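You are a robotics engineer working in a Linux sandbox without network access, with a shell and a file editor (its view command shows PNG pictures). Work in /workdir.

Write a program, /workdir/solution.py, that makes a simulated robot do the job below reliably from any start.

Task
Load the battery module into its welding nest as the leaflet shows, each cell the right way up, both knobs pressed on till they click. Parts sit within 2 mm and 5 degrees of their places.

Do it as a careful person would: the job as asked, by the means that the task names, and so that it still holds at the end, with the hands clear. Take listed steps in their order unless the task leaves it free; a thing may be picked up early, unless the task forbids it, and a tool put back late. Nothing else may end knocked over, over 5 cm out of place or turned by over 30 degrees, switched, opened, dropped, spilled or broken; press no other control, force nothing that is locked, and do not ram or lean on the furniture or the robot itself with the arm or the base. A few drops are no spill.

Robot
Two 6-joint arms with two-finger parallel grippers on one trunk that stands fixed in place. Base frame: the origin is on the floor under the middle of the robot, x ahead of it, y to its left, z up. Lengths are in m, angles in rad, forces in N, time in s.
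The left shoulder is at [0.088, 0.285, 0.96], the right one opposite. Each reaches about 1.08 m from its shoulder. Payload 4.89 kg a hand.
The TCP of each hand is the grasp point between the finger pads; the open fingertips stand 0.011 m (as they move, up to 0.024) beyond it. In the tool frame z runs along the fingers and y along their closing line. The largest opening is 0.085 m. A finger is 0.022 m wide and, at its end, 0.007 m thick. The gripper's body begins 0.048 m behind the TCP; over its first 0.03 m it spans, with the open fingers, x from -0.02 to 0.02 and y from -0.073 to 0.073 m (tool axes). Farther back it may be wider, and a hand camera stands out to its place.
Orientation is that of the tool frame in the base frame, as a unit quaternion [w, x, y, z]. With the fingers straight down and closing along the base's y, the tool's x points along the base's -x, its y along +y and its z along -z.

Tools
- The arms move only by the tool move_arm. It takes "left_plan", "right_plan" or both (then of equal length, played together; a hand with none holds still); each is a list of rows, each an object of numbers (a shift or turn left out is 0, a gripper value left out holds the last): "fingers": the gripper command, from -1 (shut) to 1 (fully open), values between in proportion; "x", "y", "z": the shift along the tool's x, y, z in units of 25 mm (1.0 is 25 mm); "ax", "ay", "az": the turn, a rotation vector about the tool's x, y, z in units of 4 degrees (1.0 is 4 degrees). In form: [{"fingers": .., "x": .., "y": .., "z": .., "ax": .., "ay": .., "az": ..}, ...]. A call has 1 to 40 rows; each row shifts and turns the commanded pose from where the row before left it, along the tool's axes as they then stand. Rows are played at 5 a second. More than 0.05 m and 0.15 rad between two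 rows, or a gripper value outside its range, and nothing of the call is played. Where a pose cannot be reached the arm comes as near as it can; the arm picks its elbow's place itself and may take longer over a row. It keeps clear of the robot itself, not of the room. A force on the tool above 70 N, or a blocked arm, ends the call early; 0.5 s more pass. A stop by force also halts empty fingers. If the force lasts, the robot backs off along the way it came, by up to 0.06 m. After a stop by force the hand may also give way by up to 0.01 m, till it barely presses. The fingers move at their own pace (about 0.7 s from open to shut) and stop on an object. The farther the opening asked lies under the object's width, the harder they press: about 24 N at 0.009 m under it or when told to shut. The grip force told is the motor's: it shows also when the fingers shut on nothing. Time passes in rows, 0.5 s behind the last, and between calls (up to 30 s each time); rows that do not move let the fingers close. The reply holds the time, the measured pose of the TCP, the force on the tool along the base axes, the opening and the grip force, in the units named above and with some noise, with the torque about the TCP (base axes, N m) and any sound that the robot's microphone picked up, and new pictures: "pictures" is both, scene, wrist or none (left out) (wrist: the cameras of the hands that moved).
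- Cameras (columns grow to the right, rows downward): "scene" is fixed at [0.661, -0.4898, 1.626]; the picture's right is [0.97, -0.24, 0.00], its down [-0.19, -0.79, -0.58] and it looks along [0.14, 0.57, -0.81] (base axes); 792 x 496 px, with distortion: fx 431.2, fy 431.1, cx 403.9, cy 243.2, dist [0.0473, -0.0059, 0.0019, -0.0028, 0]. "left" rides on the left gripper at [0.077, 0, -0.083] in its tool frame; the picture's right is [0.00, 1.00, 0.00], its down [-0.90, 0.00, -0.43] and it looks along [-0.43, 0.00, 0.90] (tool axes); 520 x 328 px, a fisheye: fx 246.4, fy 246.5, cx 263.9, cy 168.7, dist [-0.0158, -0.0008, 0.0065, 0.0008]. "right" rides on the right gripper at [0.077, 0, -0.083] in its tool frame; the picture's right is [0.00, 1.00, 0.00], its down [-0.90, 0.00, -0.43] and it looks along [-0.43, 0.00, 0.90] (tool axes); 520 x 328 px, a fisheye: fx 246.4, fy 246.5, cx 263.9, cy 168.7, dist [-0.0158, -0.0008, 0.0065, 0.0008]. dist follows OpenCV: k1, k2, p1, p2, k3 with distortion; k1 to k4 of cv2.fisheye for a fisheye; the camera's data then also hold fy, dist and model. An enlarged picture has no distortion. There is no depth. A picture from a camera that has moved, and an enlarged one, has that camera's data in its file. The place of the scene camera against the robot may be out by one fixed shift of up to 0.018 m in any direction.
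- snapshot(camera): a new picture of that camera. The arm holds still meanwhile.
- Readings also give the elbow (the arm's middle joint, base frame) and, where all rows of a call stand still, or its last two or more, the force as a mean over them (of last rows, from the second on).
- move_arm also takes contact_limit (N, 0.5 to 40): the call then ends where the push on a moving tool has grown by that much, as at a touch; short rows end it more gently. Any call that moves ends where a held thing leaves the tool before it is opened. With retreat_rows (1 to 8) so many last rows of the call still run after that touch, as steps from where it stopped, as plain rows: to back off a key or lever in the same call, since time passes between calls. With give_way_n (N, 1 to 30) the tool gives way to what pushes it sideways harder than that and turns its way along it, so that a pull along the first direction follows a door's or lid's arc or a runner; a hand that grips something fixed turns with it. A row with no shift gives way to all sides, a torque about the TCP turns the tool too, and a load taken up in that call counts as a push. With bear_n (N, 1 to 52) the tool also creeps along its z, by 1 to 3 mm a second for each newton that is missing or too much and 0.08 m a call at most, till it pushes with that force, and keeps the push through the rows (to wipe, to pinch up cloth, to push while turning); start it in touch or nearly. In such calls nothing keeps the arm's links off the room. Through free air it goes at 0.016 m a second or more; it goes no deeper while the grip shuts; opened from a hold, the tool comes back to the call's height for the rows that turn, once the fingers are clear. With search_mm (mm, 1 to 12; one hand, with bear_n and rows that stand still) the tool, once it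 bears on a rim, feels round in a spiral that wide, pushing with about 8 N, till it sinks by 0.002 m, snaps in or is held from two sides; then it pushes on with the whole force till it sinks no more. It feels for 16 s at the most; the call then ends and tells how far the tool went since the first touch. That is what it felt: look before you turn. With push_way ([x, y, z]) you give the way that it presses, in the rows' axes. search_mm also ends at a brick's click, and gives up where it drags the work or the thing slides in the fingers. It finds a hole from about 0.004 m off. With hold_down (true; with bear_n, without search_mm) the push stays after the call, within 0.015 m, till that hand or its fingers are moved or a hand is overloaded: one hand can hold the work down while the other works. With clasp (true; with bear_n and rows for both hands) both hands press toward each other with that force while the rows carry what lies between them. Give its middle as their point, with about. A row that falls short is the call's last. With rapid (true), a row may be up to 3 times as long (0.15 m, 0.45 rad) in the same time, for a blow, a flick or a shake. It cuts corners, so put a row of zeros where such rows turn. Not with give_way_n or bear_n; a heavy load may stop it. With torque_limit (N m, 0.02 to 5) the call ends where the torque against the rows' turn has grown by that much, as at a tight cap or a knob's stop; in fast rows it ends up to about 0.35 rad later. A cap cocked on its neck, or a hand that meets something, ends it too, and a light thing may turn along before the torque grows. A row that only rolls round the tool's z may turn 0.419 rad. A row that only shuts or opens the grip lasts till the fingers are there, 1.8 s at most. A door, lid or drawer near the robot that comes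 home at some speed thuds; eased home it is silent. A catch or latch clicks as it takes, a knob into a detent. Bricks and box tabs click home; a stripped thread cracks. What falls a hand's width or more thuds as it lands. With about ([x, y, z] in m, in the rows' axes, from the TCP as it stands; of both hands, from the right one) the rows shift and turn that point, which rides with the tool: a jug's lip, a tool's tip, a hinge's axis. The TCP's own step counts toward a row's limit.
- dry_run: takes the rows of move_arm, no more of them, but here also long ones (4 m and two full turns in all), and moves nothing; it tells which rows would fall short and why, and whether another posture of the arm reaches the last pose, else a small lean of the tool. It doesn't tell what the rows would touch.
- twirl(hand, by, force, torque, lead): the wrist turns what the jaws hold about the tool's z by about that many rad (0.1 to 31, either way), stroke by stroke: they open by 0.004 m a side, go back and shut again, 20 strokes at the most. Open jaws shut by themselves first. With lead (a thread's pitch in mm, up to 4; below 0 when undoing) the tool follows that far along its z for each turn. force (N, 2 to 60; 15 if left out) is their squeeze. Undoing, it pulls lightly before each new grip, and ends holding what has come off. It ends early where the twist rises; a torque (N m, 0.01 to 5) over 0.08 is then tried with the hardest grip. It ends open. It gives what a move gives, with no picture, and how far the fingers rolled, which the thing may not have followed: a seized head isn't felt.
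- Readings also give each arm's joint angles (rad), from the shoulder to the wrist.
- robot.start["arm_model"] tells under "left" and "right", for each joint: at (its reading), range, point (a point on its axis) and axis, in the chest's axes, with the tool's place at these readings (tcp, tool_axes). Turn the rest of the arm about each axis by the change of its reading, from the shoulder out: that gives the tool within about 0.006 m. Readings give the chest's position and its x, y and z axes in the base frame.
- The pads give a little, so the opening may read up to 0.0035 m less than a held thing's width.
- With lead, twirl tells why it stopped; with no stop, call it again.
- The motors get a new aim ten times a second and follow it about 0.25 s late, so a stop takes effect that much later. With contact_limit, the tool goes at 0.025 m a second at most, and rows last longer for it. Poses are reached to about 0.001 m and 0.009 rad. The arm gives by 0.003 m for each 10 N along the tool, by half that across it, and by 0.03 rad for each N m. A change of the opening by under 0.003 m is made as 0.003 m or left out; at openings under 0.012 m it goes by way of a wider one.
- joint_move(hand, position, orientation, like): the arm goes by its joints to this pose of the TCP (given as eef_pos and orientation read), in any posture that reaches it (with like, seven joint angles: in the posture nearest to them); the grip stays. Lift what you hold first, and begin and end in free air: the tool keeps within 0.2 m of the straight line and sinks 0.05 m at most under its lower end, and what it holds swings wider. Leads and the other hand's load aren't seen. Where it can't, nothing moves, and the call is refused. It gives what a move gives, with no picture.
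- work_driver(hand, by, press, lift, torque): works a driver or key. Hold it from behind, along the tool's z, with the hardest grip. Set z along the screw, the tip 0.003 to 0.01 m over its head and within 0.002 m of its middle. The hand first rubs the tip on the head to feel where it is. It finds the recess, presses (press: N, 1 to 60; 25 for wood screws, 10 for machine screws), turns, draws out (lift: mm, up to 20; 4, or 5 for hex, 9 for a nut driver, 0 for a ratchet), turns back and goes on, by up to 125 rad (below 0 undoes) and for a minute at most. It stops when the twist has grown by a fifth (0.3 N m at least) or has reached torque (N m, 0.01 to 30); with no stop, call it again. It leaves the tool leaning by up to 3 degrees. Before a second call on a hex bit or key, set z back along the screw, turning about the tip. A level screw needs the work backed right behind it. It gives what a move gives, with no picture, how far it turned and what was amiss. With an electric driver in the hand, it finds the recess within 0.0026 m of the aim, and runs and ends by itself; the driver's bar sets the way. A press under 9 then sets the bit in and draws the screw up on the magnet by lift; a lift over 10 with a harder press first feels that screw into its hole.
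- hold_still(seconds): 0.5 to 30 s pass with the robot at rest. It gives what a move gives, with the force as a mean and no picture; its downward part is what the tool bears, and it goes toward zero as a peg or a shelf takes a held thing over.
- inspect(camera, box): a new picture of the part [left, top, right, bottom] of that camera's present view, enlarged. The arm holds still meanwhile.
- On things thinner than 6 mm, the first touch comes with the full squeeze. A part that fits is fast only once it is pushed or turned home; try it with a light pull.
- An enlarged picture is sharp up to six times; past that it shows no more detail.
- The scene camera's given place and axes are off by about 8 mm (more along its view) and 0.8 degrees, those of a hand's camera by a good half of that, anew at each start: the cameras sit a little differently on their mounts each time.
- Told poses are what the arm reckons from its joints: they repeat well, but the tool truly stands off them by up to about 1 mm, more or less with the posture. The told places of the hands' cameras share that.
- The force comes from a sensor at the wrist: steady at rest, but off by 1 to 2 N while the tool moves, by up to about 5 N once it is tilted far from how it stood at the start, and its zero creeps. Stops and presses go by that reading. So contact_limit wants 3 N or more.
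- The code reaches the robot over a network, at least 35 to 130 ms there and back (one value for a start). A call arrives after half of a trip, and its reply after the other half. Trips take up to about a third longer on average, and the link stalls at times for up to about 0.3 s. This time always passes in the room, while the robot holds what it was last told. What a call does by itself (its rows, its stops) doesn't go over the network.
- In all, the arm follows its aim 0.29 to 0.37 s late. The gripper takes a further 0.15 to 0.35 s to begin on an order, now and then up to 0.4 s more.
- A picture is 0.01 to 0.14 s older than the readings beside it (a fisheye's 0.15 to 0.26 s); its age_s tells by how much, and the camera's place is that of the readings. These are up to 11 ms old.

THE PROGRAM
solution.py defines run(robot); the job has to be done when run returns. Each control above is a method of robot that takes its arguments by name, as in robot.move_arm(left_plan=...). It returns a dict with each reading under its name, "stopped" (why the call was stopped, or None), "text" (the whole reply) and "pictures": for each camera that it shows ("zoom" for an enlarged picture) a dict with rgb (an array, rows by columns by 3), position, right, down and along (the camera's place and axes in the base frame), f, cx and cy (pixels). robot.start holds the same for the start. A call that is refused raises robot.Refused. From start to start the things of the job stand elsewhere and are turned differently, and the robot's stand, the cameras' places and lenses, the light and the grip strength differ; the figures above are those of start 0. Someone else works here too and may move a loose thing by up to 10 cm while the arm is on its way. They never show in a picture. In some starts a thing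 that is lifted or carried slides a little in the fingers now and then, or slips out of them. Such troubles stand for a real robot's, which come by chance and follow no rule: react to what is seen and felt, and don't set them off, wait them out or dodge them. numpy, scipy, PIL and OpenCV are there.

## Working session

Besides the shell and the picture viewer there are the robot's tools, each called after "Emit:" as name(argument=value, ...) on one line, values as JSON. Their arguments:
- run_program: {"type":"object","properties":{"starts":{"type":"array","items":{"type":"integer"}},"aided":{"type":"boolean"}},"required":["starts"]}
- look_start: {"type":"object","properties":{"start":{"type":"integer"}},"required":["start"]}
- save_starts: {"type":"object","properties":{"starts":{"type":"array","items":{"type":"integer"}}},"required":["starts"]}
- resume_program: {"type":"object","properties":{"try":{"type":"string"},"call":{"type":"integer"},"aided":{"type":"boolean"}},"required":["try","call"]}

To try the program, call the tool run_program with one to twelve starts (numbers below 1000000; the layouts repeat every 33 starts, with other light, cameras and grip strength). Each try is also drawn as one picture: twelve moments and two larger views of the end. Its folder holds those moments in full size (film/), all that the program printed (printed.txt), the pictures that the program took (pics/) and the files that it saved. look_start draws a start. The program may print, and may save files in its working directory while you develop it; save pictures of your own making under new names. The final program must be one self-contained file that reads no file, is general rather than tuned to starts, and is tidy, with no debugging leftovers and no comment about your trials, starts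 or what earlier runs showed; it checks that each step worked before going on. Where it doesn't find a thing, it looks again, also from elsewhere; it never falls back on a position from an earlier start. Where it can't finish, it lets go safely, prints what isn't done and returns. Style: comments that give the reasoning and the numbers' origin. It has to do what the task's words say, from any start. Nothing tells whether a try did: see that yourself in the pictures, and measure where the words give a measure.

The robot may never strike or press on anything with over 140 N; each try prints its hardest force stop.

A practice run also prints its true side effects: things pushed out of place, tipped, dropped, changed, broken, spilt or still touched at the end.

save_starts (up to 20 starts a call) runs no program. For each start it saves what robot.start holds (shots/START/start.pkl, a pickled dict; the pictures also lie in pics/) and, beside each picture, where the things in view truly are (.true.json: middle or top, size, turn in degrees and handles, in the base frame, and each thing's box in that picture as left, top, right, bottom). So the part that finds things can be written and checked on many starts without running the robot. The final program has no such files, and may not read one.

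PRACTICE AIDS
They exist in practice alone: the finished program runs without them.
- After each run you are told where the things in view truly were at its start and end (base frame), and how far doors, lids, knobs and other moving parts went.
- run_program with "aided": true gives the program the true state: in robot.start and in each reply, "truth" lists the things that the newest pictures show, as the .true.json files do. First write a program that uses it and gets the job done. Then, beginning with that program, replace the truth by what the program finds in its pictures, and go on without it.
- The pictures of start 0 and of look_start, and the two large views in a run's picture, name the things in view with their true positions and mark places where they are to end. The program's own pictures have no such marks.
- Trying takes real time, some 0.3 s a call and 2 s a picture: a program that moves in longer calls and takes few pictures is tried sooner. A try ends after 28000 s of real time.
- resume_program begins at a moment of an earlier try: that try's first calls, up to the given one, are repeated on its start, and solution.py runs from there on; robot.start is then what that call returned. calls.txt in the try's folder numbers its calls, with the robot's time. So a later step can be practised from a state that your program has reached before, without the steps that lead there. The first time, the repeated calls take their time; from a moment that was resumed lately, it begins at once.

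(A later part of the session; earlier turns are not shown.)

```bash
cd /workdir; cat dev/c_parts.py
```

```text
# ----------------------------------------------------------------------------------------------
# The things of the job. Sizes (mm) were measured in calibrated close-up pictures. A part's origin
# is the middle of its underside; x runs along the module toward its right end, as the leaflet
# draws it with the marks in front, and z is up as the part is to be built in.
# ----------------------------------------------------------------------------------------------

TABLE = 0.74   # height of the table top
COLUMNS = (-52, -26, 0, 26, 52)
POCKETS = [(x, y) for x in COLUMNS for y in (13, -13)]
POSTS = (-80, 80)
OUTLINE = rectangle((-92, 92), (-28, 28), corner=6)   # shared by the four long parts
EITHER_WAY, ANY_WAY = ([spin(EZ, a * DEG) for a in range(0, 360, step)] for step in (180, 15))
NEST_THICKNESS, POST_HEIGHT = 15 * MM, 107 * MM


def make_nest():
    s = Shape("nest")   # its origin is on top of the base plate
    s.solids = [block((-110, 110), (-48, 48), (-15, 0))]
    for x in COLUMNS:
        s.edge(rectangle((x - 10, x + 10), (-46, -32), 1, 2.2), 0, PLAIN, paint=True)
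    for x in POSTS:
        s.solids.append(drum(x, 0, 5, (0, 106)))
        s.rod(x, 0, 5, (12, 103), PLAIN)
        s.edge(circle(x, 0, 5, 16), 104.5, PLAIN, crease=False)
        for y in (-38, 38):
            s.edge(circle(x * 1.25, y, 4.6, 10), 0.3, PLAIN, paint=True)
    return s


def make_leaflet():
    s = Shape("leaflet")   # an A3 board; its origin is the middle of its lower edge, and z points out of the print
    s.solids = [block((-210, 210), (0, 297), (-3, 0))]
    s.edge(rectangle((20.8, 179.2), (10.8, 80.6), 2, 5), 0, DARK, paint=True)   # the drawing "from above"
    for x in 100 + 0.72 * np.array(COLUMNS):
        s.edge(rectangle((x - 7.4, x + 7.4), (11, 22.7), 1, 2.5), 0, PLAIN, paint=True)
    s.edge(line((-200, 0), (200, 0), 50, (0, -1)), 0, LIGHT, paint=True)
    return s


def make_tray():
    s = Shape("cell tray")
    s.solids = [block((-128, 128), (-50, 50), (0, 18))]
    s.edge(rectangle((-128, 128), (-50, 50), 5, 5), 18, LIGHT, crease=False)
    for x in (-120, 120):
        s.edge(circle(x, 0, 4.6, 10), 18, PLAIN, paint=True)
    return s


def make_rails():
    s = Shape("rails")
    for y in (-45, 45):
        s.solids.append(block((-150, 150), (y - 6, y + 6), (0, 10)))
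        s.edge(rectangle((-150, 150), (y - 6, y + 6), 1, 5), 10, LIGHT, crease=False)
    return s


def make_plate():
    s = Shape("insulating plate")
    s.solids = [block((-92, 92), (-28, 28), (0, 4))]
    s.turns = EITHER_WAY
    s.slab(OUTLINE, (0, 4), GREEN, crease=False)
    for x in POSTS:
        s.edge(circle(x, 0, 5.25, 20), 4, GREEN, hole=True, crease=False)
    return s


def make_lower_frame():
    s = Shape("lower cell frame")
    s.solids = [block((-92, 92), (-28, 28), (0, 19))]
    s.turns = EITHER_WAY
    s.slab(OUTLINE, (0, 20), DARK)
    for x, y in POCKETS:
        s.edge(circle(x, y, 10.75, 14), 18.6, LIGHT, hole=True, paint=True)   # below the pocket's chamfer
    for x in POSTS:
        s.solids.append(drum(x, 0, 9.5, (0, 58)))
        s.rod(x, 0, 9.5, (36, 56), DARK)
        s.edge(circle(x, 0, 9.5), 58, DARK)
        s.edge(circle(x, 0, 5.45, 14), 58, LIGHT, hole=True, paint=True)
    return s


def make_upper_frame():
    s = Shape("upper cell frame")
    s.solids = [block((-92, 92), (-28, 28), (0, 12))]
    s.slab(OUTLINE, (0, 12), WARM)
    s.edge(rectangle((-66, 66), (-28, 28), 1), 16, WARM, crease=False)
    for x, y in POCKETS:
        s.edge(circle(x, y, 10.8, 16), 12, WARM, hole=True, crease=False)
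    for x in POSTS:
        s.edge(circle(x, 0, 5.2, 14), 12, WARM, hole=True)
    # Walls 4 mm high part the top into two wide bays for the bridges and a narrow one at the right end.
    s.solids += [block((-66, 66), (25 * side, 28 * side), (11, 16)) for side in (-1, 1)]
    s.solids += [block((x - 1, x + 1), (-28, 28), (11, 16)) for x in (-65, -13, 39, 65)]
    for x, side in itertools.product((-13, 39), (-1, 1)):
        s.edge(line((x + 0.9 * side, -24), (x + 0.9 * side, 24), 16, (side, 0)), 16, PLAIN, faint=True)
    s.twin = spin(EZ, np.pi)
    return s


def make_mask():
    s = Shape("welding mask")   # a 5 mm plate on ten nozzles
    s.solids = [block((-92, 92), (-28, 28), (15, 20)), block((-59, 59), (-20, 20), (0, 15))]
    s.turns = EITHER_WAY
    s.slab(rectangle((-92, 92), (-28, 28), 6, 5), (15, 20), PLAIN)
    for x, y in POCKETS:
        s.edge(circle(x, y, 4, 12), 20, LIGHT, hole=True, paint=True)
    for x in POSTS:
        s.edge(circle(x, 0, 5.3, 14), 20, PLAIN, hole=True, paint=True)
    return s


def make_bridge():
    s = Shape("bridge bus bar")   # 2 mm sheet, bent to a hollow ridge
    s.solids = [block((-24, 24), (-24, 24), (0, 2)), block((-4, 4), (-24, 24), (0, 12))]
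    s.turns, s.twin = EITHER_WAY, spin(EZ, np.pi / 2)
    for side in (-1, 1):
        s.slab(line((24.2 * side, -23), (24.2 * side, 23), 24, (side, 0)), (0.1, 1.9), WARM, crease=False)
        for end in (-1, 1):
            s.slab(line((5 * side, 24.2 * end), (23 * side, 24.2 * end), 10, (0, end)), (0.1, 1.9), WARM, crease=False)
    top = rectangle((-3.9, 3.9), (-24.2, 24.2), 0.5, 2)
    s.edge(top, 11.9, PLAIN, faint=True)
    s.edge(top, 11.9, PLAIN, crease=False)
    return s


def make_terminal():
    s = Shape("terminal bus bar")
    s.solids = [block((-11, 11), (-24, 24), (0, 2)), block((9.2, 11.2), (-14, 14), (0, 13))]
    s.twin = spin(EZ, np.pi)
    s.slab(rectangle((-11.2, 11.2), (-24.2, 24.2), 1, 2), (0.1, 1.9), WARM, crease=False)
    top = rectangle((9.3, 11.1), (-14, 14), 0.2, 2)
    s.edge(top, 12.9, PLAIN, faint=True)
    s.edge(top, 12.9, PLAIN, crease=False)
    for y in (-13.1, 13.1):
        s.rod(10.2, y, 1, (3.5, 12), PLAIN)
    return s


def make_cell():
    s = Shape("battery cell")   # z points to the red end
    s.solids = [drum(0, 0, 10.5, (0, 70))]
    s.turns = ANY_WAY
    s.rod(0, 0, 10.5, (1, 57), BLUE)
    s.rod(0, 0, 10.5, (61, 69), RED)
    s.edge(circle(0, 0, 10.5, 48), 69.4, RED, crease=False)
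    s.edge(circle(0, 0, 4.55, 20), 70, RED, hole=True, paint=True)
    s.edge(circle(0, 0, 10.5, 48), 0.3, BLUE, face=-1, crease=False)
    s.edge(circle(0, 0, 9, 32), 0, BLUE, face=-1, hole=True, paint=True)
    return s


def make_knob():
    s = Shape("knob")   # its bore opens downward
    s.solids = [drum(0, 0, 11, (0, 20)), drum(0, 0, 8.5, (20, 22.5))]
    s.turns = ANY_WAY
    s.rod(0, 0, 10.9, (1, 19), DARK)
    s.edge(circle(0, 0, 10.9, 48), 0.3, DARK, face=-1, crease=False)
    s.edge(circle(0, 0, 10.9, 48), 19.9, DARK, crease=False)
    s.edge(circle(0, 0, 8.5, 36), 22.5, DARK, crease=False)
    return s


NEST, LEAFLET, TRAY, RAILS = make_nest(), make_leaflet(), make_tray(), make_rails()
PLATE, LOWER, UPPER, MASK = make_plate(), make_lower_frame(), make_upper_frame(), make_mask()
BRIDGE, TERMINAL, CELL, KNOB = make_bridge(), make_terminal(), make_cell(), make_knob()
LONG_PARTS, BARS = (PLATE, LOWER, UPPER, MASK), (BRIDGE, TERMINAL)
LOWER.pitch = UPPER.pitch = MASK.pitch = 26 * MM
BRIDGE.even = TERMINAL.even = KNOB.even = True


def tipped(shape, degrees):
    """The pose of a thing that is tipped about its y: it touches the ground, with its middle over the origin."""
    T = spin(EY, degrees * DEG) @ inv(shape.solids[0].T)
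    return raised(T, -shape.skin(T, 1)[:, 2].min())


def toppled(shape, T):
    """Where a thing that is let go at T comes to rest: a tilted bar falls upright, about its lowest edge.

    By their centres of mass a bridge does so from up to 82 degrees, the terminal from between -79 and 74."""
    if shape not in BARS or tilt_of(T) > 80 * DEG:
        return T
    pivot = min(shape.skin(T, 1), key=lambda point: point[2])
    return pose(pivot, turn(unit(np.cross(T[:3, 2], EZ)) * tilt_of(T))) @ pose(-pivot) @ T


KNOB.twin = tipped(KNOB, 180)
# The tilts at which the small things can come to rest after a fall: upright, on a side or the tab, or on their backs.
RESTS = {CELL: (0, 90, 180), KNOB: (0, 90, 180), TERMINAL: (0, 90, -152), BRIDGE: (0, 153, 180)}


class Place:
    """Where a part belongs, in the nest's axes. It meets its guide (post, pocket, bay) entry above its seat."""

    def __init__(self, name, shape, x, y, z, entry, gaps=(0,), turned=np.eye(4)):
        self.name, self.shape, self.T = name, shape, shift(x * MM, y * MM, z * MM) @ turned
        self.entry = entry * MM
        self.gaps = np.array(gaps) * MM   # where the fingers have no room, it is let go that high in its guide
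        self.thing = None   # the thing that sits there


def places(plus):
    """The leaflet's steps in order; plus tells which columns the nest marks with +."""
    cells = [Place(f"cell {i + 1} of the {row} row", CELL, x, y, 4, 20, (0, 14), tipped(CELL, 0 if plus[i] else 180))
             for row, y in (("back", 13), ("front", -13)) for i, x in enumerate(COLUMNS)]
    return [Place("insulating plate", PLATE, 0, 0, 0, 107, (0, 2, 3.5)),
            Place("lower cell frame", LOWER, 0, 0, 4, 103), *cells,
            Place("upper cell frame", UPPER, 0, 0, 62, 45),
            Place("terminal bus bar", TERMINAL, 52, 0, 74, 4, (1.5, 2.5)),
            Place("left bridge bus bar", BRIDGE, -39, 0, 74, 4, (1.5, 2.5)),
            Place("middle bridge bus bar", BRIDGE, 13, 0, 74, 4, (1.5, 2.5)),
            Place("welding mask", MASK, 0, 0, 76, 16),
            Place("left knob", KNOB, -80, 0, 96, 11),
            Place("right knob", KNOB, 80, 0, 96, 11)]


# The gripper, in the tool's axes.

def fingertip(opening):
    """How far the fingertips stand beyond the TCP: they ride on 57 mm links (found by touching the table)."""
    return np.sqrt((57 * MM) ** 2 - (opening / 2 - 5.5 * MM) ** 2) - 32.7 * MM


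def strut(a, b, width, thickness):
    """A link from a to b (y, z in mm), this wide along x."""
    a, b = np.r_[0, a] * MM, np.r_[0, b] * MM
    z = unit(b - a)
    return Solid(pose((a + b) / 2, np.c_[EX, np.cross(z, EX), z]),
                 (width / 2 * MM, thickness / 2 * MM, np.linalg.norm(b - a) / 2 + 6 * MM))


def finger_solids(opening):
    y, tip = opening / 2 / MM, fingertip(opening) / MM
    solids = []
    for side in (-1, 1):
        pad = (side * y, side * (y + 7))
        solids += [block((-11, 11), pad, (tip - 38, tip - 3)), block((-8, 8), pad, (tip - 3, tip)),
                   block((-7.5, 7.5), (side * (y + 7), side * (y + 13)), (tip - 42, tip - 5))]
    return solids


def linkage_solids(opening):
    y, tip = opening / 2 / MM, fingertip(opening) / MM
    solids = []
    for side in (-1, 1):
        solids += [strut((side * (y + 7), tip - 48), (side * (y + 25), tip - 53), 28, 20),
                   strut((side * (y + 7), tip - 48), (side * 13, -81), 39, 13),
                   strut((side * (y + 25), tip - 53), (side * (58 + y / 6), -82), 28, 16)]
    return solids


PALM = [block((-20, 20), (-42, 42), (-90, -48))]
HOUSINGS = [drum(0, 0, 43, (-200, -86)), block((-56, -25), (-20, 20), (-132, -88)),   # base, and the box on its back
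            block((58, 104), (-18, 18), (-118, -76)), block((30, 90), (-12, 12), (-150, -100))]   # camera, bracket
PADS_AXES = pose(rotation=np.c_[EZ, EX, EY])


def make_pads(opening):
    """Edges of the two pads, in axes whose z is the closing line: far side, tip, and the rubber's front seam."""
    s = Shape("pads")
    y, tip = opening / 2 / MM, fingertip(opening) / MM
    for side in (-1, 1):
        s.edge(line((tip - 35, -11), (tip - 7, -11), 24, (0, -1)), side * y, DARK, face=-side, crease=False)
        s.edge(line((tip, -5), (tip, 4), 16, (1, 0)), side * y, DARK, face=-side, crease=False)
        s.edge(line((tip - 35, 11), (tip - 7, 11), 24, (0, 1)), side * (y + 1.5), DARK, face=-side, paint=True)
    return s
```

```bash
cd /workdir; cat dev/g_plan.py dev/f_arm.py
```

```text
# ----------------------------------------------------------------------------------------------
# Planning: how to grip a thing, how the arm stands for it, and which way it travels.
# ----------------------------------------------------------------------------------------------

HOVER = TABLE + 0.088   # hand and load travel at least this high: 18 mm over a standing cell
OVER_POSTS = TABLE + NEST_THICKNESS + POST_HEIGHT + 0.016
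LINK_RADIUS = 0.07


class Grip:
    """How the hand sits on a part: G is the tool's pose in the part's axes."""

    def __init__(self, G, width, play, cost=0.0):
        self.G, self.width, self.cost = G, width, cost
        # Orders under 12 mm go by way of a wider opening, which there may be no room for.
        self.opening, self.release = (max(width + extra, 12.5 * MM) for extra in (2 * play, 6.5 * MM))

    def holds(self, opening):
        """Whether shut fingers have the part between them; the pads give by up to 3.5 mm."""
        return max(self.width - 4.5 * MM, self.width / 2) < opening < self.width + 1.5 * MM

    def slipped(self, G):
        return Grip(G, self.width, (self.opening - self.width) / 2)


def grip_from_above(x, y, low, heading, pitch, width, play, cost=0.0, axes=np.eye(4)):
    """The pads meet over (x, y), with the fingertips' lowest corner at the height low (mm, degrees)."""
    G = pointing_down(heading * DEG, pitch * DEG)
    sine, cosine = abs(np.sin(pitch * DEG)), np.cos(pitch * DEG)
    tip = np.r_[(x, y) + 6 * G[:2, 2], low + max(8 * sine, 11 * sine - 3 * cosine)] * MM
    G[:3, 3] = tip - fingertip(width * MM) * G[:3, 2]
    return Grip(axes @ G, width * MM, play * MM, cost + (pitch / 25) ** 2)


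PITCHES = (0, 10, -10, 20, -20, 30, -30, 40, -37)   # leaning the hand adds reach, and lifts the camera over a post


def grips_across(lows, headings=(0,)):
    """A long part is held across its 56 mm, as near its middle as posts and neighbours allow."""
    return [grip_from_above(x, 0, low, heading, pitch, 56, play, (x / 35) ** 2 + extra + (play < 6))
            for x in range(-50, 51, 10) for low, extra in lows for heading in headings for pitch in PITCHES
            for play in (6, 3.5)]


def grips_on_end(length, depth, diameter, axes=np.eye(4)):
    return [grip_from_above(0, 0, length - depth, 0, pitch, diameter, play, play < 6, axes)
            for pitch in PITCHES for play in (6, 3.5)]


GRIPS = {
    # On the rails the fingers can reach past the plate's 4 mm; on the table they must stop short.
    PLATE: grips_across([(-2.5, 0), (0.9, 0.6), (1.8, 2)]),
    LOWER: grips_across([(4, 0), (10, 1)]),
    UPPER: grips_across([(1.5, 0), (4, 1)], (0, 180)),
    MASK: grips_across([(8, 0), (13, 1)]),
    # A cell is held by its last 13 mm: then it is 6 mm into its pocket with the fingers above its neighbours.
    CELL: grips_on_end(70, 13, 21) + grips_on_end(70, 13, 21, tipped(CELL, 180)),
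    KNOB: grips_on_end(22.5, 18, 22) + grips_on_end(22.5, 12, 22),
    BRIDGE: [grip_from_above(0, y, 4, 90, pitch, 8, 5, abs(y) / 10) for y in (0, -10, 10) for pitch in PITCHES]
    + [grip_from_above(0, 0, 5.5, 0, pitch, 48, 4, 2) for pitch in PITCHES],
    # The tab will stand 12 mm from a post, so the fingers take it near one end.
    TERMINAL: [grip_from_above(10.5, side * y, 4, heading, pitch, 2, 5, (y - 10) / 3)
               for y in (11, 13, 15, 17) for side in (-1, 1) for heading in (90, -90) for pitch in PITCHES]
    + [grip_from_above(7, 0, 4.7, heading, pitch, 28, 4, 0.5) for heading in (0, 180) for pitch in PITCHES],
}


def grips_to_roll(shape, tilts, width, alongs=(0,)):
    """For a thing that lies tipped: a hand that leans one way to take it and the other way to leave it rolls it upright."""
    return [grip_from_above(x, 0, low, heading, pitch, width, play, extra + (play < 6) - 0.9 * (pitch / 25) ** 2, inv(tipped(shape, tilt)))
            for tilt in tilts for x in alongs for heading in (0, 180) for pitch in (0, 20, -20, 35, -35, 45, -45, 53, 60)
            for low, extra in ((2, 0), (5, 1)) for play in (6, 3.5)]


def grips_to_shift(shape, tilt, width):
    """At right angles to those: they only take it to where there is room."""
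    return [grip_from_above(0, 0, 3.5, heading, pitch, width, 4, 2, inv(tipped(shape, tilt)))
            for heading in (90, -90) for pitch in PITCHES]


# These serve only to take a thing to a better spot on the table.
SPARE_GRIPS = {
    LOWER: [grip_from_above(80, 0, 33, heading, pitch, 19, 7, 3) for heading in range(0, 360, 20) for pitch in PITCHES + (50,)],
    CELL: grips_to_roll(CELL, [90], 21, (0, 15, -15)) + grips_to_shift(CELL, 90, 70),
    KNOB: grips_to_roll(KNOB, [90, 180], 22) + grips_to_shift(KNOB, 90, 22.5),
    BRIDGE: grips_to_roll(BRIDGE, [153, 180], 48) + grips_to_shift(BRIDGE, 180, 48),
    TERMINAL: grips_to_roll(TERMINAL, [90, -152], 48) + grips_to_shift(TERMINAL, 90, 2),
}


@functools.lru_cache
def hand_points(opening_mm):
    """Points on the hand, each with the distance it should keep; the less exact the model, the larger."""
    opening = opening_mm * MM
    groups = ((finger_solids(opening), 4, 0.7), (linkage_solids(opening) + PALM, 8, 2), (HOUSINGS, 12, 6))
    skins = [np.vstack([solid.skin(spacing * MM) for solid in solids]) for solids, spacing, _ in groups]
    return np.vstack(skins), np.concatenate([np.full(len(s), g[2] * MM) for s, g in zip(skins, groups)])


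def link_points(arm, q):
    """Middles of balls that hold the forearm and the wrist."""
    elbow, first, second, third, tool = arm.model.links(q)
    return np.vstack([np.linspace(elbow, first, 6), second, third, third + 0.05 * tool[:3, 2]])


def body_solids(arm, T, q, opening):
    balls = [Solid(pose(p), (LINK_RADIUS,) * 3, True) for p in link_points(arm, q)]
    return balls + [solid.at(T) for solid in finger_solids(opening) + linkage_solids(opening) + PALM + HOUSINGS]


def room(points, margins, solids, enough=0.015):
    """The least distance, beyond their margins, from the points to the solids."""
    low, high = (points - margins[:, None]).min(axis=0) - enough, (points + margins[:, None]).max(axis=0) + enough
    least = enough
    for solid in solids:
        reach = np.abs(solid.T[:3, :3]) @ solid.half
        if (solid.T[:3, 3] + reach > low).all() and (solid.T[:3, 3] - reach < high).all():
            least = min(least, (solid.distance(points) - margins).min())
    return least


def link_room(arm, q, solids):
    links = link_points(arm, q)
    return min(room(links, np.full(len(links), LINK_RADIUS), solids), links[:, 2].min() - LINK_RADIUS - TABLE - 0.015)


def hand_room(arm, T, q, opening, solids):
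    points, margins = hand_points(round(opening / MM))
    points = apply(T, points)
    if (points[:, 2] - margins).min() < TABLE:
        return -1.0
    return min(room(points, margins, solids), link_room(arm, q, solids))


def strain(q, near):
    """How awkward a posture is: a stretched elbow, a wrist near its ends, a long way from the posture near."""
    return (2 * ramp(q[2], 0.8, 0.42) + ramp(abs(q[5]), 2.5, 2.95) + ramp(abs(q[4] - np.pi / 2), 0.9, 1.3)
            + 0.12 * np.abs(q - near).sum())


def postures(arm, shape, grip, T, near, steepest=1.0):
    """The ways in which the arm can have this grip on a part at T: (cost, pose of the part, joints), best first."""
    poses = (T @ turned for turned in shape.turns)
    found = [(P, arm.model.joints(P @ grip.G)) for P in poses if P[2, :3] @ grip.G[:3, 2] <= steepest]
    return sorted(((strain(q, near), P, q) for P, q in found if q is not None), key=lambda item: item[0])


class Stance:
    """A hand at a part that rests at T. It comes and goes along up, and lets go gap above the part's rest."""

    def __init__(self, arm, grip, T, cost, gap, up, rise):
        self.arm, self.grip, self.T, self.cost, self.gap, self.up, self.rise = arm, grip, T, cost, gap, up, rise

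    def tool(self, height=0.0):
        return pose(self.up * height) @ self.T @ self.grip.G

    def height(self):
        """How far above the part's rest the hand stands now."""
        return (self.arm.T - self.tool())[:3, 3] @ self.up


def stance(arm, shape, grip, T, solids, opening, gaps=(0.0,), clear=HOVER, limit=np.inf):
    """The best stance for a grip, from which the part can rise to the height clear; None if none is below limit."""
    best, depth = None, clear - shape.skin(T, 1)[:, 2].min()
    for cost, P, q in postures(arm, shape, grip, T, arm.joints, steepest=-0.45):
        if cost >= limit:
            break
        closing = (P @ grip.G)[:3, 1]
        up = unit(EZ - closing[2] * closing)   # along the pads, so that they slide past the part
        if abs(closing[2]) > 0.5 or arm.model.joints(pose(up * depth / up[2]) @ P @ grip.G) is None:
            continue
        for gap in gaps:
            tool = pose(up * gap) @ P @ grip.G
            free = hand_room(arm, tool, q, opening, solids)
            if free > 0 and hand_room(arm, tool, q, grip.width, []) > 0:
                total = cost + 1.5 * max(1 - free / 0.006, 0) ** 2 + gap / 0.012 + 4 * abs(closing[2])
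                if total < limit:
                    best, limit = Stance(arm, grip, P, total, gap, up, depth / up[2]), total
                break
    return best


def cheapest(arm, grips, *steps, limit=np.inf):
    """The grip that is cheapest over all the steps, which give stances: (cost, stances), or None."""
    best = None
    for grip in sorted(grips, key=lambda g: g.cost):
        cost, stances = grip.cost, []
        for step in steps:
            found = step(arm, grip, limit - cost) if cost < limit else None
            if not found:
                break
            cost, stances = cost + found.cost, stances + [found]
        else:
            best, limit = (cost, stances), cost
    return best


def sweep(arm, A, B):
    """Poses from A to B with all joints turning evenly, or None if one is out of reach."""
    a, b = arm.model.joints(A, slack=0.5), arm.model.joints(B, slack=0.05)
    if a is None or b is None:
        return None
    for n in itertools.count(1):
        poses = [arm.model.forward(a + (b - a) * i / n) for i in range(n + 1)]
        steps = np.array([offset(P, Q) for P, Q in zip(poses, poses[1:])])
        if np.linalg.norm(steps[:, :3], axis=1).max() < 0.045 and np.linalg.norm(steps[:, 3:], axis=1).max() < 0.14:
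            return poses[1:-1] + [B]


def route(arm, goal, solids):
    """Poses that take hand and load to the goal clear of everything: directly, else higher or nearer the robot."""
    points, margins = hand_points(round(arm.width / MM))
    if arm.load:
        skin = arm.load.shape.skin(inv(arm.grip.G))
        points, margins = np.vstack([points, skin]), np.r_[margins, np.zeros(len(skin))]
    lowest = lambda T: apply(T, points)[:, 2].min()

    def free(T):
        q = arm.model.joints(T, slack=0.15)
        if q is None:
            return -1.0
        return min(room(apply(T, points), margins, solids), link_room(arm, q, solids), lowest(T) - HOVER + 0.02)

    start = arm.T
    for back, height in itertools.product((0, 0.08, 0.2), (0, 0.89, 0.96, 1.05)):
        A, B = (shift(-back, 0, max(height - lowest(T), 0)) @ T for T in (start, goal))
        across = sweep(arm, A, B)
        if across is None:
            continue
        # The arm lags by 0.3 s and cuts corners, hence 12 mm of room and a pause at each corner.
        out, in_ = ([] if apart(P, Q) < MM else straight(P, Q) for P, Q in ((start, A), (B, goal)))
        between = [nudge(P, offset(P, Q) / 2) for P, Q in zip([A] + across, across)]
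        if (all(free(T) > 0.012 for T in across[:-1] + between)
                and all(free(T) > min(0.012, free(end) - 2 * MM) for leg, end in ((out, start), (in_, goal)) for T in leg)):
            return out + out[-1:] + across + across[-1:] * bool(in_) + in_
    return None


def viewpoint(target, distance, heading, pitch):
    """The tool's pose from which its camera sees the target 13 degrees above the middle, clear of the fingers."""
    T = pointing_down(heading, pitch)
    camera = T @ CAMERA @ spin(EX, 13 * DEG)
    return pose(target - distance * camera[:3, 2] - camera[:3, 3]) @ T


def viewpoints(arm, target, distance, headings, pitches, solids):
    """Those of the viewpoints that the arm can take."""
    for heading, pitch in itertools.product(headings, pitches):
        T = viewpoint(target, distance, heading, pitch * DEG)
        q = arm.model.joints(T)
        if q is not None and hand_room(arm, T, q, WIDE_OPEN, solids) > 0.014:
            yield T


def around(target, radius):
    return np.asarray(target) + radius * np.vstack([np.eye(3)[:2], -np.eye(3)[:2]])


def meeting(giver, taker, shape, held, wanted, solids):
    """Stances for handing a part over in the air, as low over the table as the wrists allow; or None."""
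    end = np.sign(-held.G[2, 2]) * giver.side   # the part's z lies roughly across the robot
    spins = (0,) if shape.turns is ANY_WAY else range(0, 360 // len(shape.turns), 20)
    homes = {arm: arm.model.joints(arm.home) for arm in (giver, taker)}
    for z in (0.93, 0.98, 1.03, 1.1):
        options = []
        for azimuth, rise, y, roll in itertools.product(range(-45, 46, 15), range(-45, 46, 15), (0, 0.1, -0.1), spins):
            T = (shift(0.72, y, z) @ spin(EZ, azimuth * DEG) @ spin(EX, (rise - 90 * end) * DEG) @ spin(EZ, roll * DEG)
                 @ inv(shape.solids[0].T))
            ways = [[way for way in postures(arm, shape, grip, T, homes[arm])[:4]
                     if link_points(arm, way[2])[:, 2].min() > HOVER + LINK_RADIUS] for arm, grip in ((giver, held), (taker, wanted))]
            options += [(a[0] + b[0], a, b) for a, b in itertools.product(*ways)]
        for cost, (_, A, qa), (_, B, qb) in sorted(options, key=lambda option: option[0])[:40]:
            # Each hand comes and goes along its own fingers.
            give, take = (Stance(arm, grip, P, cost, 0.0, -(P @ grip.G)[:3, 2], 0.045)
                          for arm, grip, P in ((giver, held, A), (taker, wanted, B)))
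            others = {give: [], take: body_solids(giver, give.tool(), qa, held.width)}
            if cost < 3.5 and all(s.arm.model.joints(s.tool(s.rise)) is not None
                                  and hand_room(s.arm, s.tool(s.rise), q, s.grip.opening, solids) > 0.014
                                  and hand_room(s.arm, s.tool(), q, s.grip.opening, solids + others[s]) > 0.002
                                  for s, q in ((give, qa), (take, qb))):
                return give, take
    return None


# ----------------------------------------------------------------------------------------------
# One arm: moving, gripping and looking.
# ----------------------------------------------------------------------------------------------

class Mishap(Exception):
    """A step didn't go as planned; the job takes a new look and tries again."""


class Impasse(Exception):
    """No way is left to go on."""


WIDE_OPEN = 85 * MM
# Where the hand's camera is said to sit. The true place is measured at the start (Arm.calibrate).
CAMERA = pose((0.077, 0, -0.083), np.c_[EY, (-0.903, 0, -0.4297), (-0.4297, 0, 0.903)])


def straight(A, B, step=0.04):
    """Poses from A (left out) to B, at most so far apart and within a row's turn."""
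    d = offset(A, B)
    n = int(max(np.linalg.norm(d[:3]) / step, np.linalg.norm(d[3:]) / 0.13)) + 1
    return [nudge(A, d * (i + 1) / n) for i in range(n)]


class Arm:
    def __init__(self, robot, name):
        self.robot, self.name = robot, name
        self.model = Kinematics(robot.start["arm_model"][name], robot.start["chest position"])
        self.side = 1 if name == "left" else -1
        view = robot.start["pictures"][name]
        self.focal, self.centre, self.size = view["f"], np.array([view["cx"], view["cy"]]), view["rgb"].shape[1::-1]
        self.home = shift(0.52, 0.45 * self.side, 1.08) @ pointing_down(np.pi)   # out of the other arm's way
        self.mount, self.white = CAMERA, None
        self.nest = None   # the nest's pose as this arm last saw it; the arms differ by a millimetre or two
        self.load = self.grip = None   # the thing in the hand, and how it is held
        self.heard = ""
        self.read(robot.start)

    def read(self, reply):
        w, x, y, z = reply[self.name + "_orientation"]
        self.T = pose(reply[self.name + "_eef_pos"], Rotation.from_quat([x, y, z, w]).as_matrix())
        self.wrench = np.r_[reply[self.name + "_contact_force"], reply[self.name + "_wrist_torque"]]
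        self.width = reply[self.name + "_grip_width"]
        self.heard += " ".join(line for line in reply["text"].splitlines() if line.startswith("heard"))
        self.reply = reply   # DEV

    @property
    def joints(self):
        return self.model.joints(self.T, slack=0.5)

    def play(self, poses, opening=None, rests=1, **limits):
        """Moves through the poses, one a row. Returns why it stopped early, or None."""
        # Counting from the measured pose makes up for the 0.7 mm by which friction leaves the joints short.
        steps = [offset(A, B) / np.repeat([0.025, 4 * DEG], 3) for A, B in zip([self.T] + poses, poses)]
        rows = [dict(zip(("x", "y", "z", "ax", "ay", "az"), step.tolist())) for step in steps]
        self.aim = poses[-1] if poses else self.T   # DEV
        rows += [{} for _ in range(rests)]   # the arm catches up in one; over more, the force is averaged
        if opening is not None:
            rows[0]["fingers"] = float(np.clip(2 * opening / WIDE_OPEN - 1, -1, 1))
        for part in np.array_split(np.arange(len(rows)), -(-len(rows) // 40)):
            reply = self.robot.move_arm(**{self.name + "_plan": [rows[i] for i in part]}, **limits)
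            self.read(reply)
            note_move(self, len(part), limits)   # DEV
            if self.load and ("left the tool" in (reply["stopped"] or "") or opening is None and not self.grip.holds(self.width)):
                lost, self.load = self.load, None
                lost.state = "loose"
                raise Mishap(f"the {lost.shape.name} slipped out of the fingers")
            if reply["stopped"]:
                return reply["stopped"]
        return None

    def move(self, poses, opening=None):
        """A move that should meet nothing."""
        stopped = self.play(poses, opening)
        if stopped:
            raise Mishap(stopped)

    def feel(self, poses, force, rests=1):
        """A slow move that ends at a touch. Returns whether it did."""
        return bool(self.play(poses, rests=rests, contact_limit=force))

    def fingers(self, opening):
        self.play([], opening)

    def look(self, points):
        """An enlarged picture of the part of the view that holds these points."""
        X = apply(inv(self.T @ self.mount), points)
        u = self.centre + self.focal * unit(X[:, :2]) * np.arctan2(np.hypot(X[:, 0], X[:, 1]), X[:, 2])[:, None]
        # Beyond 200 px from the middle the fisheye darkens; a box under 90 px shows no more detail.
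        low, high = np.maximum(self.centre - 200, 0), np.minimum(self.centre + 200, self.size)
        a, b = np.clip(u.min(axis=0) - 6, low, high), np.clip(u.max(axis=0) + 6, low, high)
        half = np.minimum(max((b - a).max() / 2, 45), (high - low) / 2)
        middle = np.clip((a + b) / 2, low + half, high - half)
        reply = self.robot.inspect(camera=self.name, box=[int(v) for v in np.r_[middle - half, middle + half]])
        hand = finger_solids(self.width) + linkage_solids(self.width) + PALM
        screens = [solid.at(self.T).grown(1.2 * MM) for solid in hand]
        picture = Picture(reply["pictures"]["zoom"], self.T, self.mount, screens, self.white)
        note_picture(self, picture, reply)   # DEV
        return picture

    def look_at_fingers(self):
        picture = self.look(apply(self.T, [(x, y, z) for x in (-0.012, 0.012) for y in (-0.052, 0.052) for z in (-0.03, 0.016)]))
        picture.tool, picture.screens = np.eye(4), []
        return picture

    def calibrate(self, pictures):
        """The camera's true place on the hand, from where it sees the open pads. It may be 14 mm out."""
        pads, spread = make_pads(self.width), doubt(8, 8, 1.5, 1.5)
        starts = [CAMERA @ shift(x * MM, y * MM, z * MM) @ inv(CAMERA) @ PADS_AXES
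                  for x in (-5, 0, 5) for y in (-3, 3) for z in (-12, -6, 0, 6, 12)]
        fit = max((Fit(pads, PADS_AXES, pictures, spread, start=start) for start in starts), key=lambda f: f.score)
        note_fit("pads", fit, PADS_AXES)   # DEV
        if fit.score < 0.65:
            raise Mishap(f"the {self.name} camera doesn't show the fingers clearly")
        self.mount = PADS_AXES @ inv(fit.T) @ CAMERA
        return pads, PADS_AXES, doubt(0.1, 0.1, 0.1, 0.1), pictures
```

Emit:
resume_program(try="022_start70", call=388)

```text
start 70: the program ran to its end; ended at 824 s after 5 calls; force stops 0; side effects: none; picture: runs/025_start70/film.png
truly, at the start (base frame, m): insulating plate middle [0.746, -0.36, 0.752], turned -92.0 degrees; lower cell frame middle [1.069, -0.354, 0.769], turned 61.0 degrees; upper cell frame middle [0.901, -0.342, 0.758], turned -94.0 degrees; battery cell middle [0.828, 0.289, 0.775], turned -90.0 degrees; battery cell middle [0.923, 0.246, 0.775], turned -151.0 degrees; battery cell middle [0.828, 0.237, 0.775], turned -90.0 degrees; battery cell middle [0.882, 0.237, 0.775], turned -90.0 degrees; battery cell middle [0.828, 0.185, 0.775], turned -90.0 degrees; battery cell middle [0.882, 0.185, 0.775], turned -90.0 degrees; battery cell middle [0.828, 0.133, 0.775], turned -90.0 degrees; battery cell middle [0.882, 0.133, 0.775], turned -90.0 degrees; battery cell middle [0.85, 0.031, 0.775], turned -161.0 degrees; battery cell middle [0.882, 0.081, 0.775], turned -90.0 degrees; bridge bus bar middle [0.921, -0.098, 0.746], turned 27.0 degrees; bridge bus bar middle [0.725, 0.112, 0.746], turned -132.0 degrees; terminal bus bar middle [0.728, -0.037, 0.746], turned 22.0 degrees
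truly, at the end (base frame, m): insulating plate middle [0.835, -0.09, 0.757], turned -90.0 degrees; lower cell frame middle [0.835, -0.09, 0.788], turned 90.0 degrees; upper cell frame middle [0.835, -0.09, 0.825], turned -90.0 degrees; battery cell middle [0.848, -0.064, 0.794], turned 8.0 degrees; battery cell middle [0.822, -0.116, 0.794], turned -100.0 degrees; battery cell middle [0.848, -0.116, 0.794], turned -15.0 degrees; battery cell middle [0.822, -0.064, 0.794], turned -10.0 degrees; battery cell middle [0.822, -0.038, 0.794], turned -40.0 degrees; battery cell middle [0.822, -0.09, 0.794], turned -114.0 degrees; battery cell middle [0.848, -0.09, 0.794], turned -45.0 degrees; battery cell middle [0.822, -0.142, 0.794], turned -99.0 degrees; battery cell middle [0.848, -0.038, 0.794], turned -131.0 degrees; battery cell middle [0.848, -0.142, 0.794], turned 165.0 degrees; bridge bus bar middle [0.921, -0.098, 0.746], turned 27.0 degrees; bridge bus bar middle [0.725, 0.112, 0.746], turned -132.0 degrees; terminal bus bar middle [0.751, -0.025, 0.741], turned -115.0 degrees
Stopped: no way was found to bring the terminal bus bar to its place. Not done: terminal bus bar, left bridge bus bar, middle bridge bus bar, welding mask, left knob, right knob.
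```

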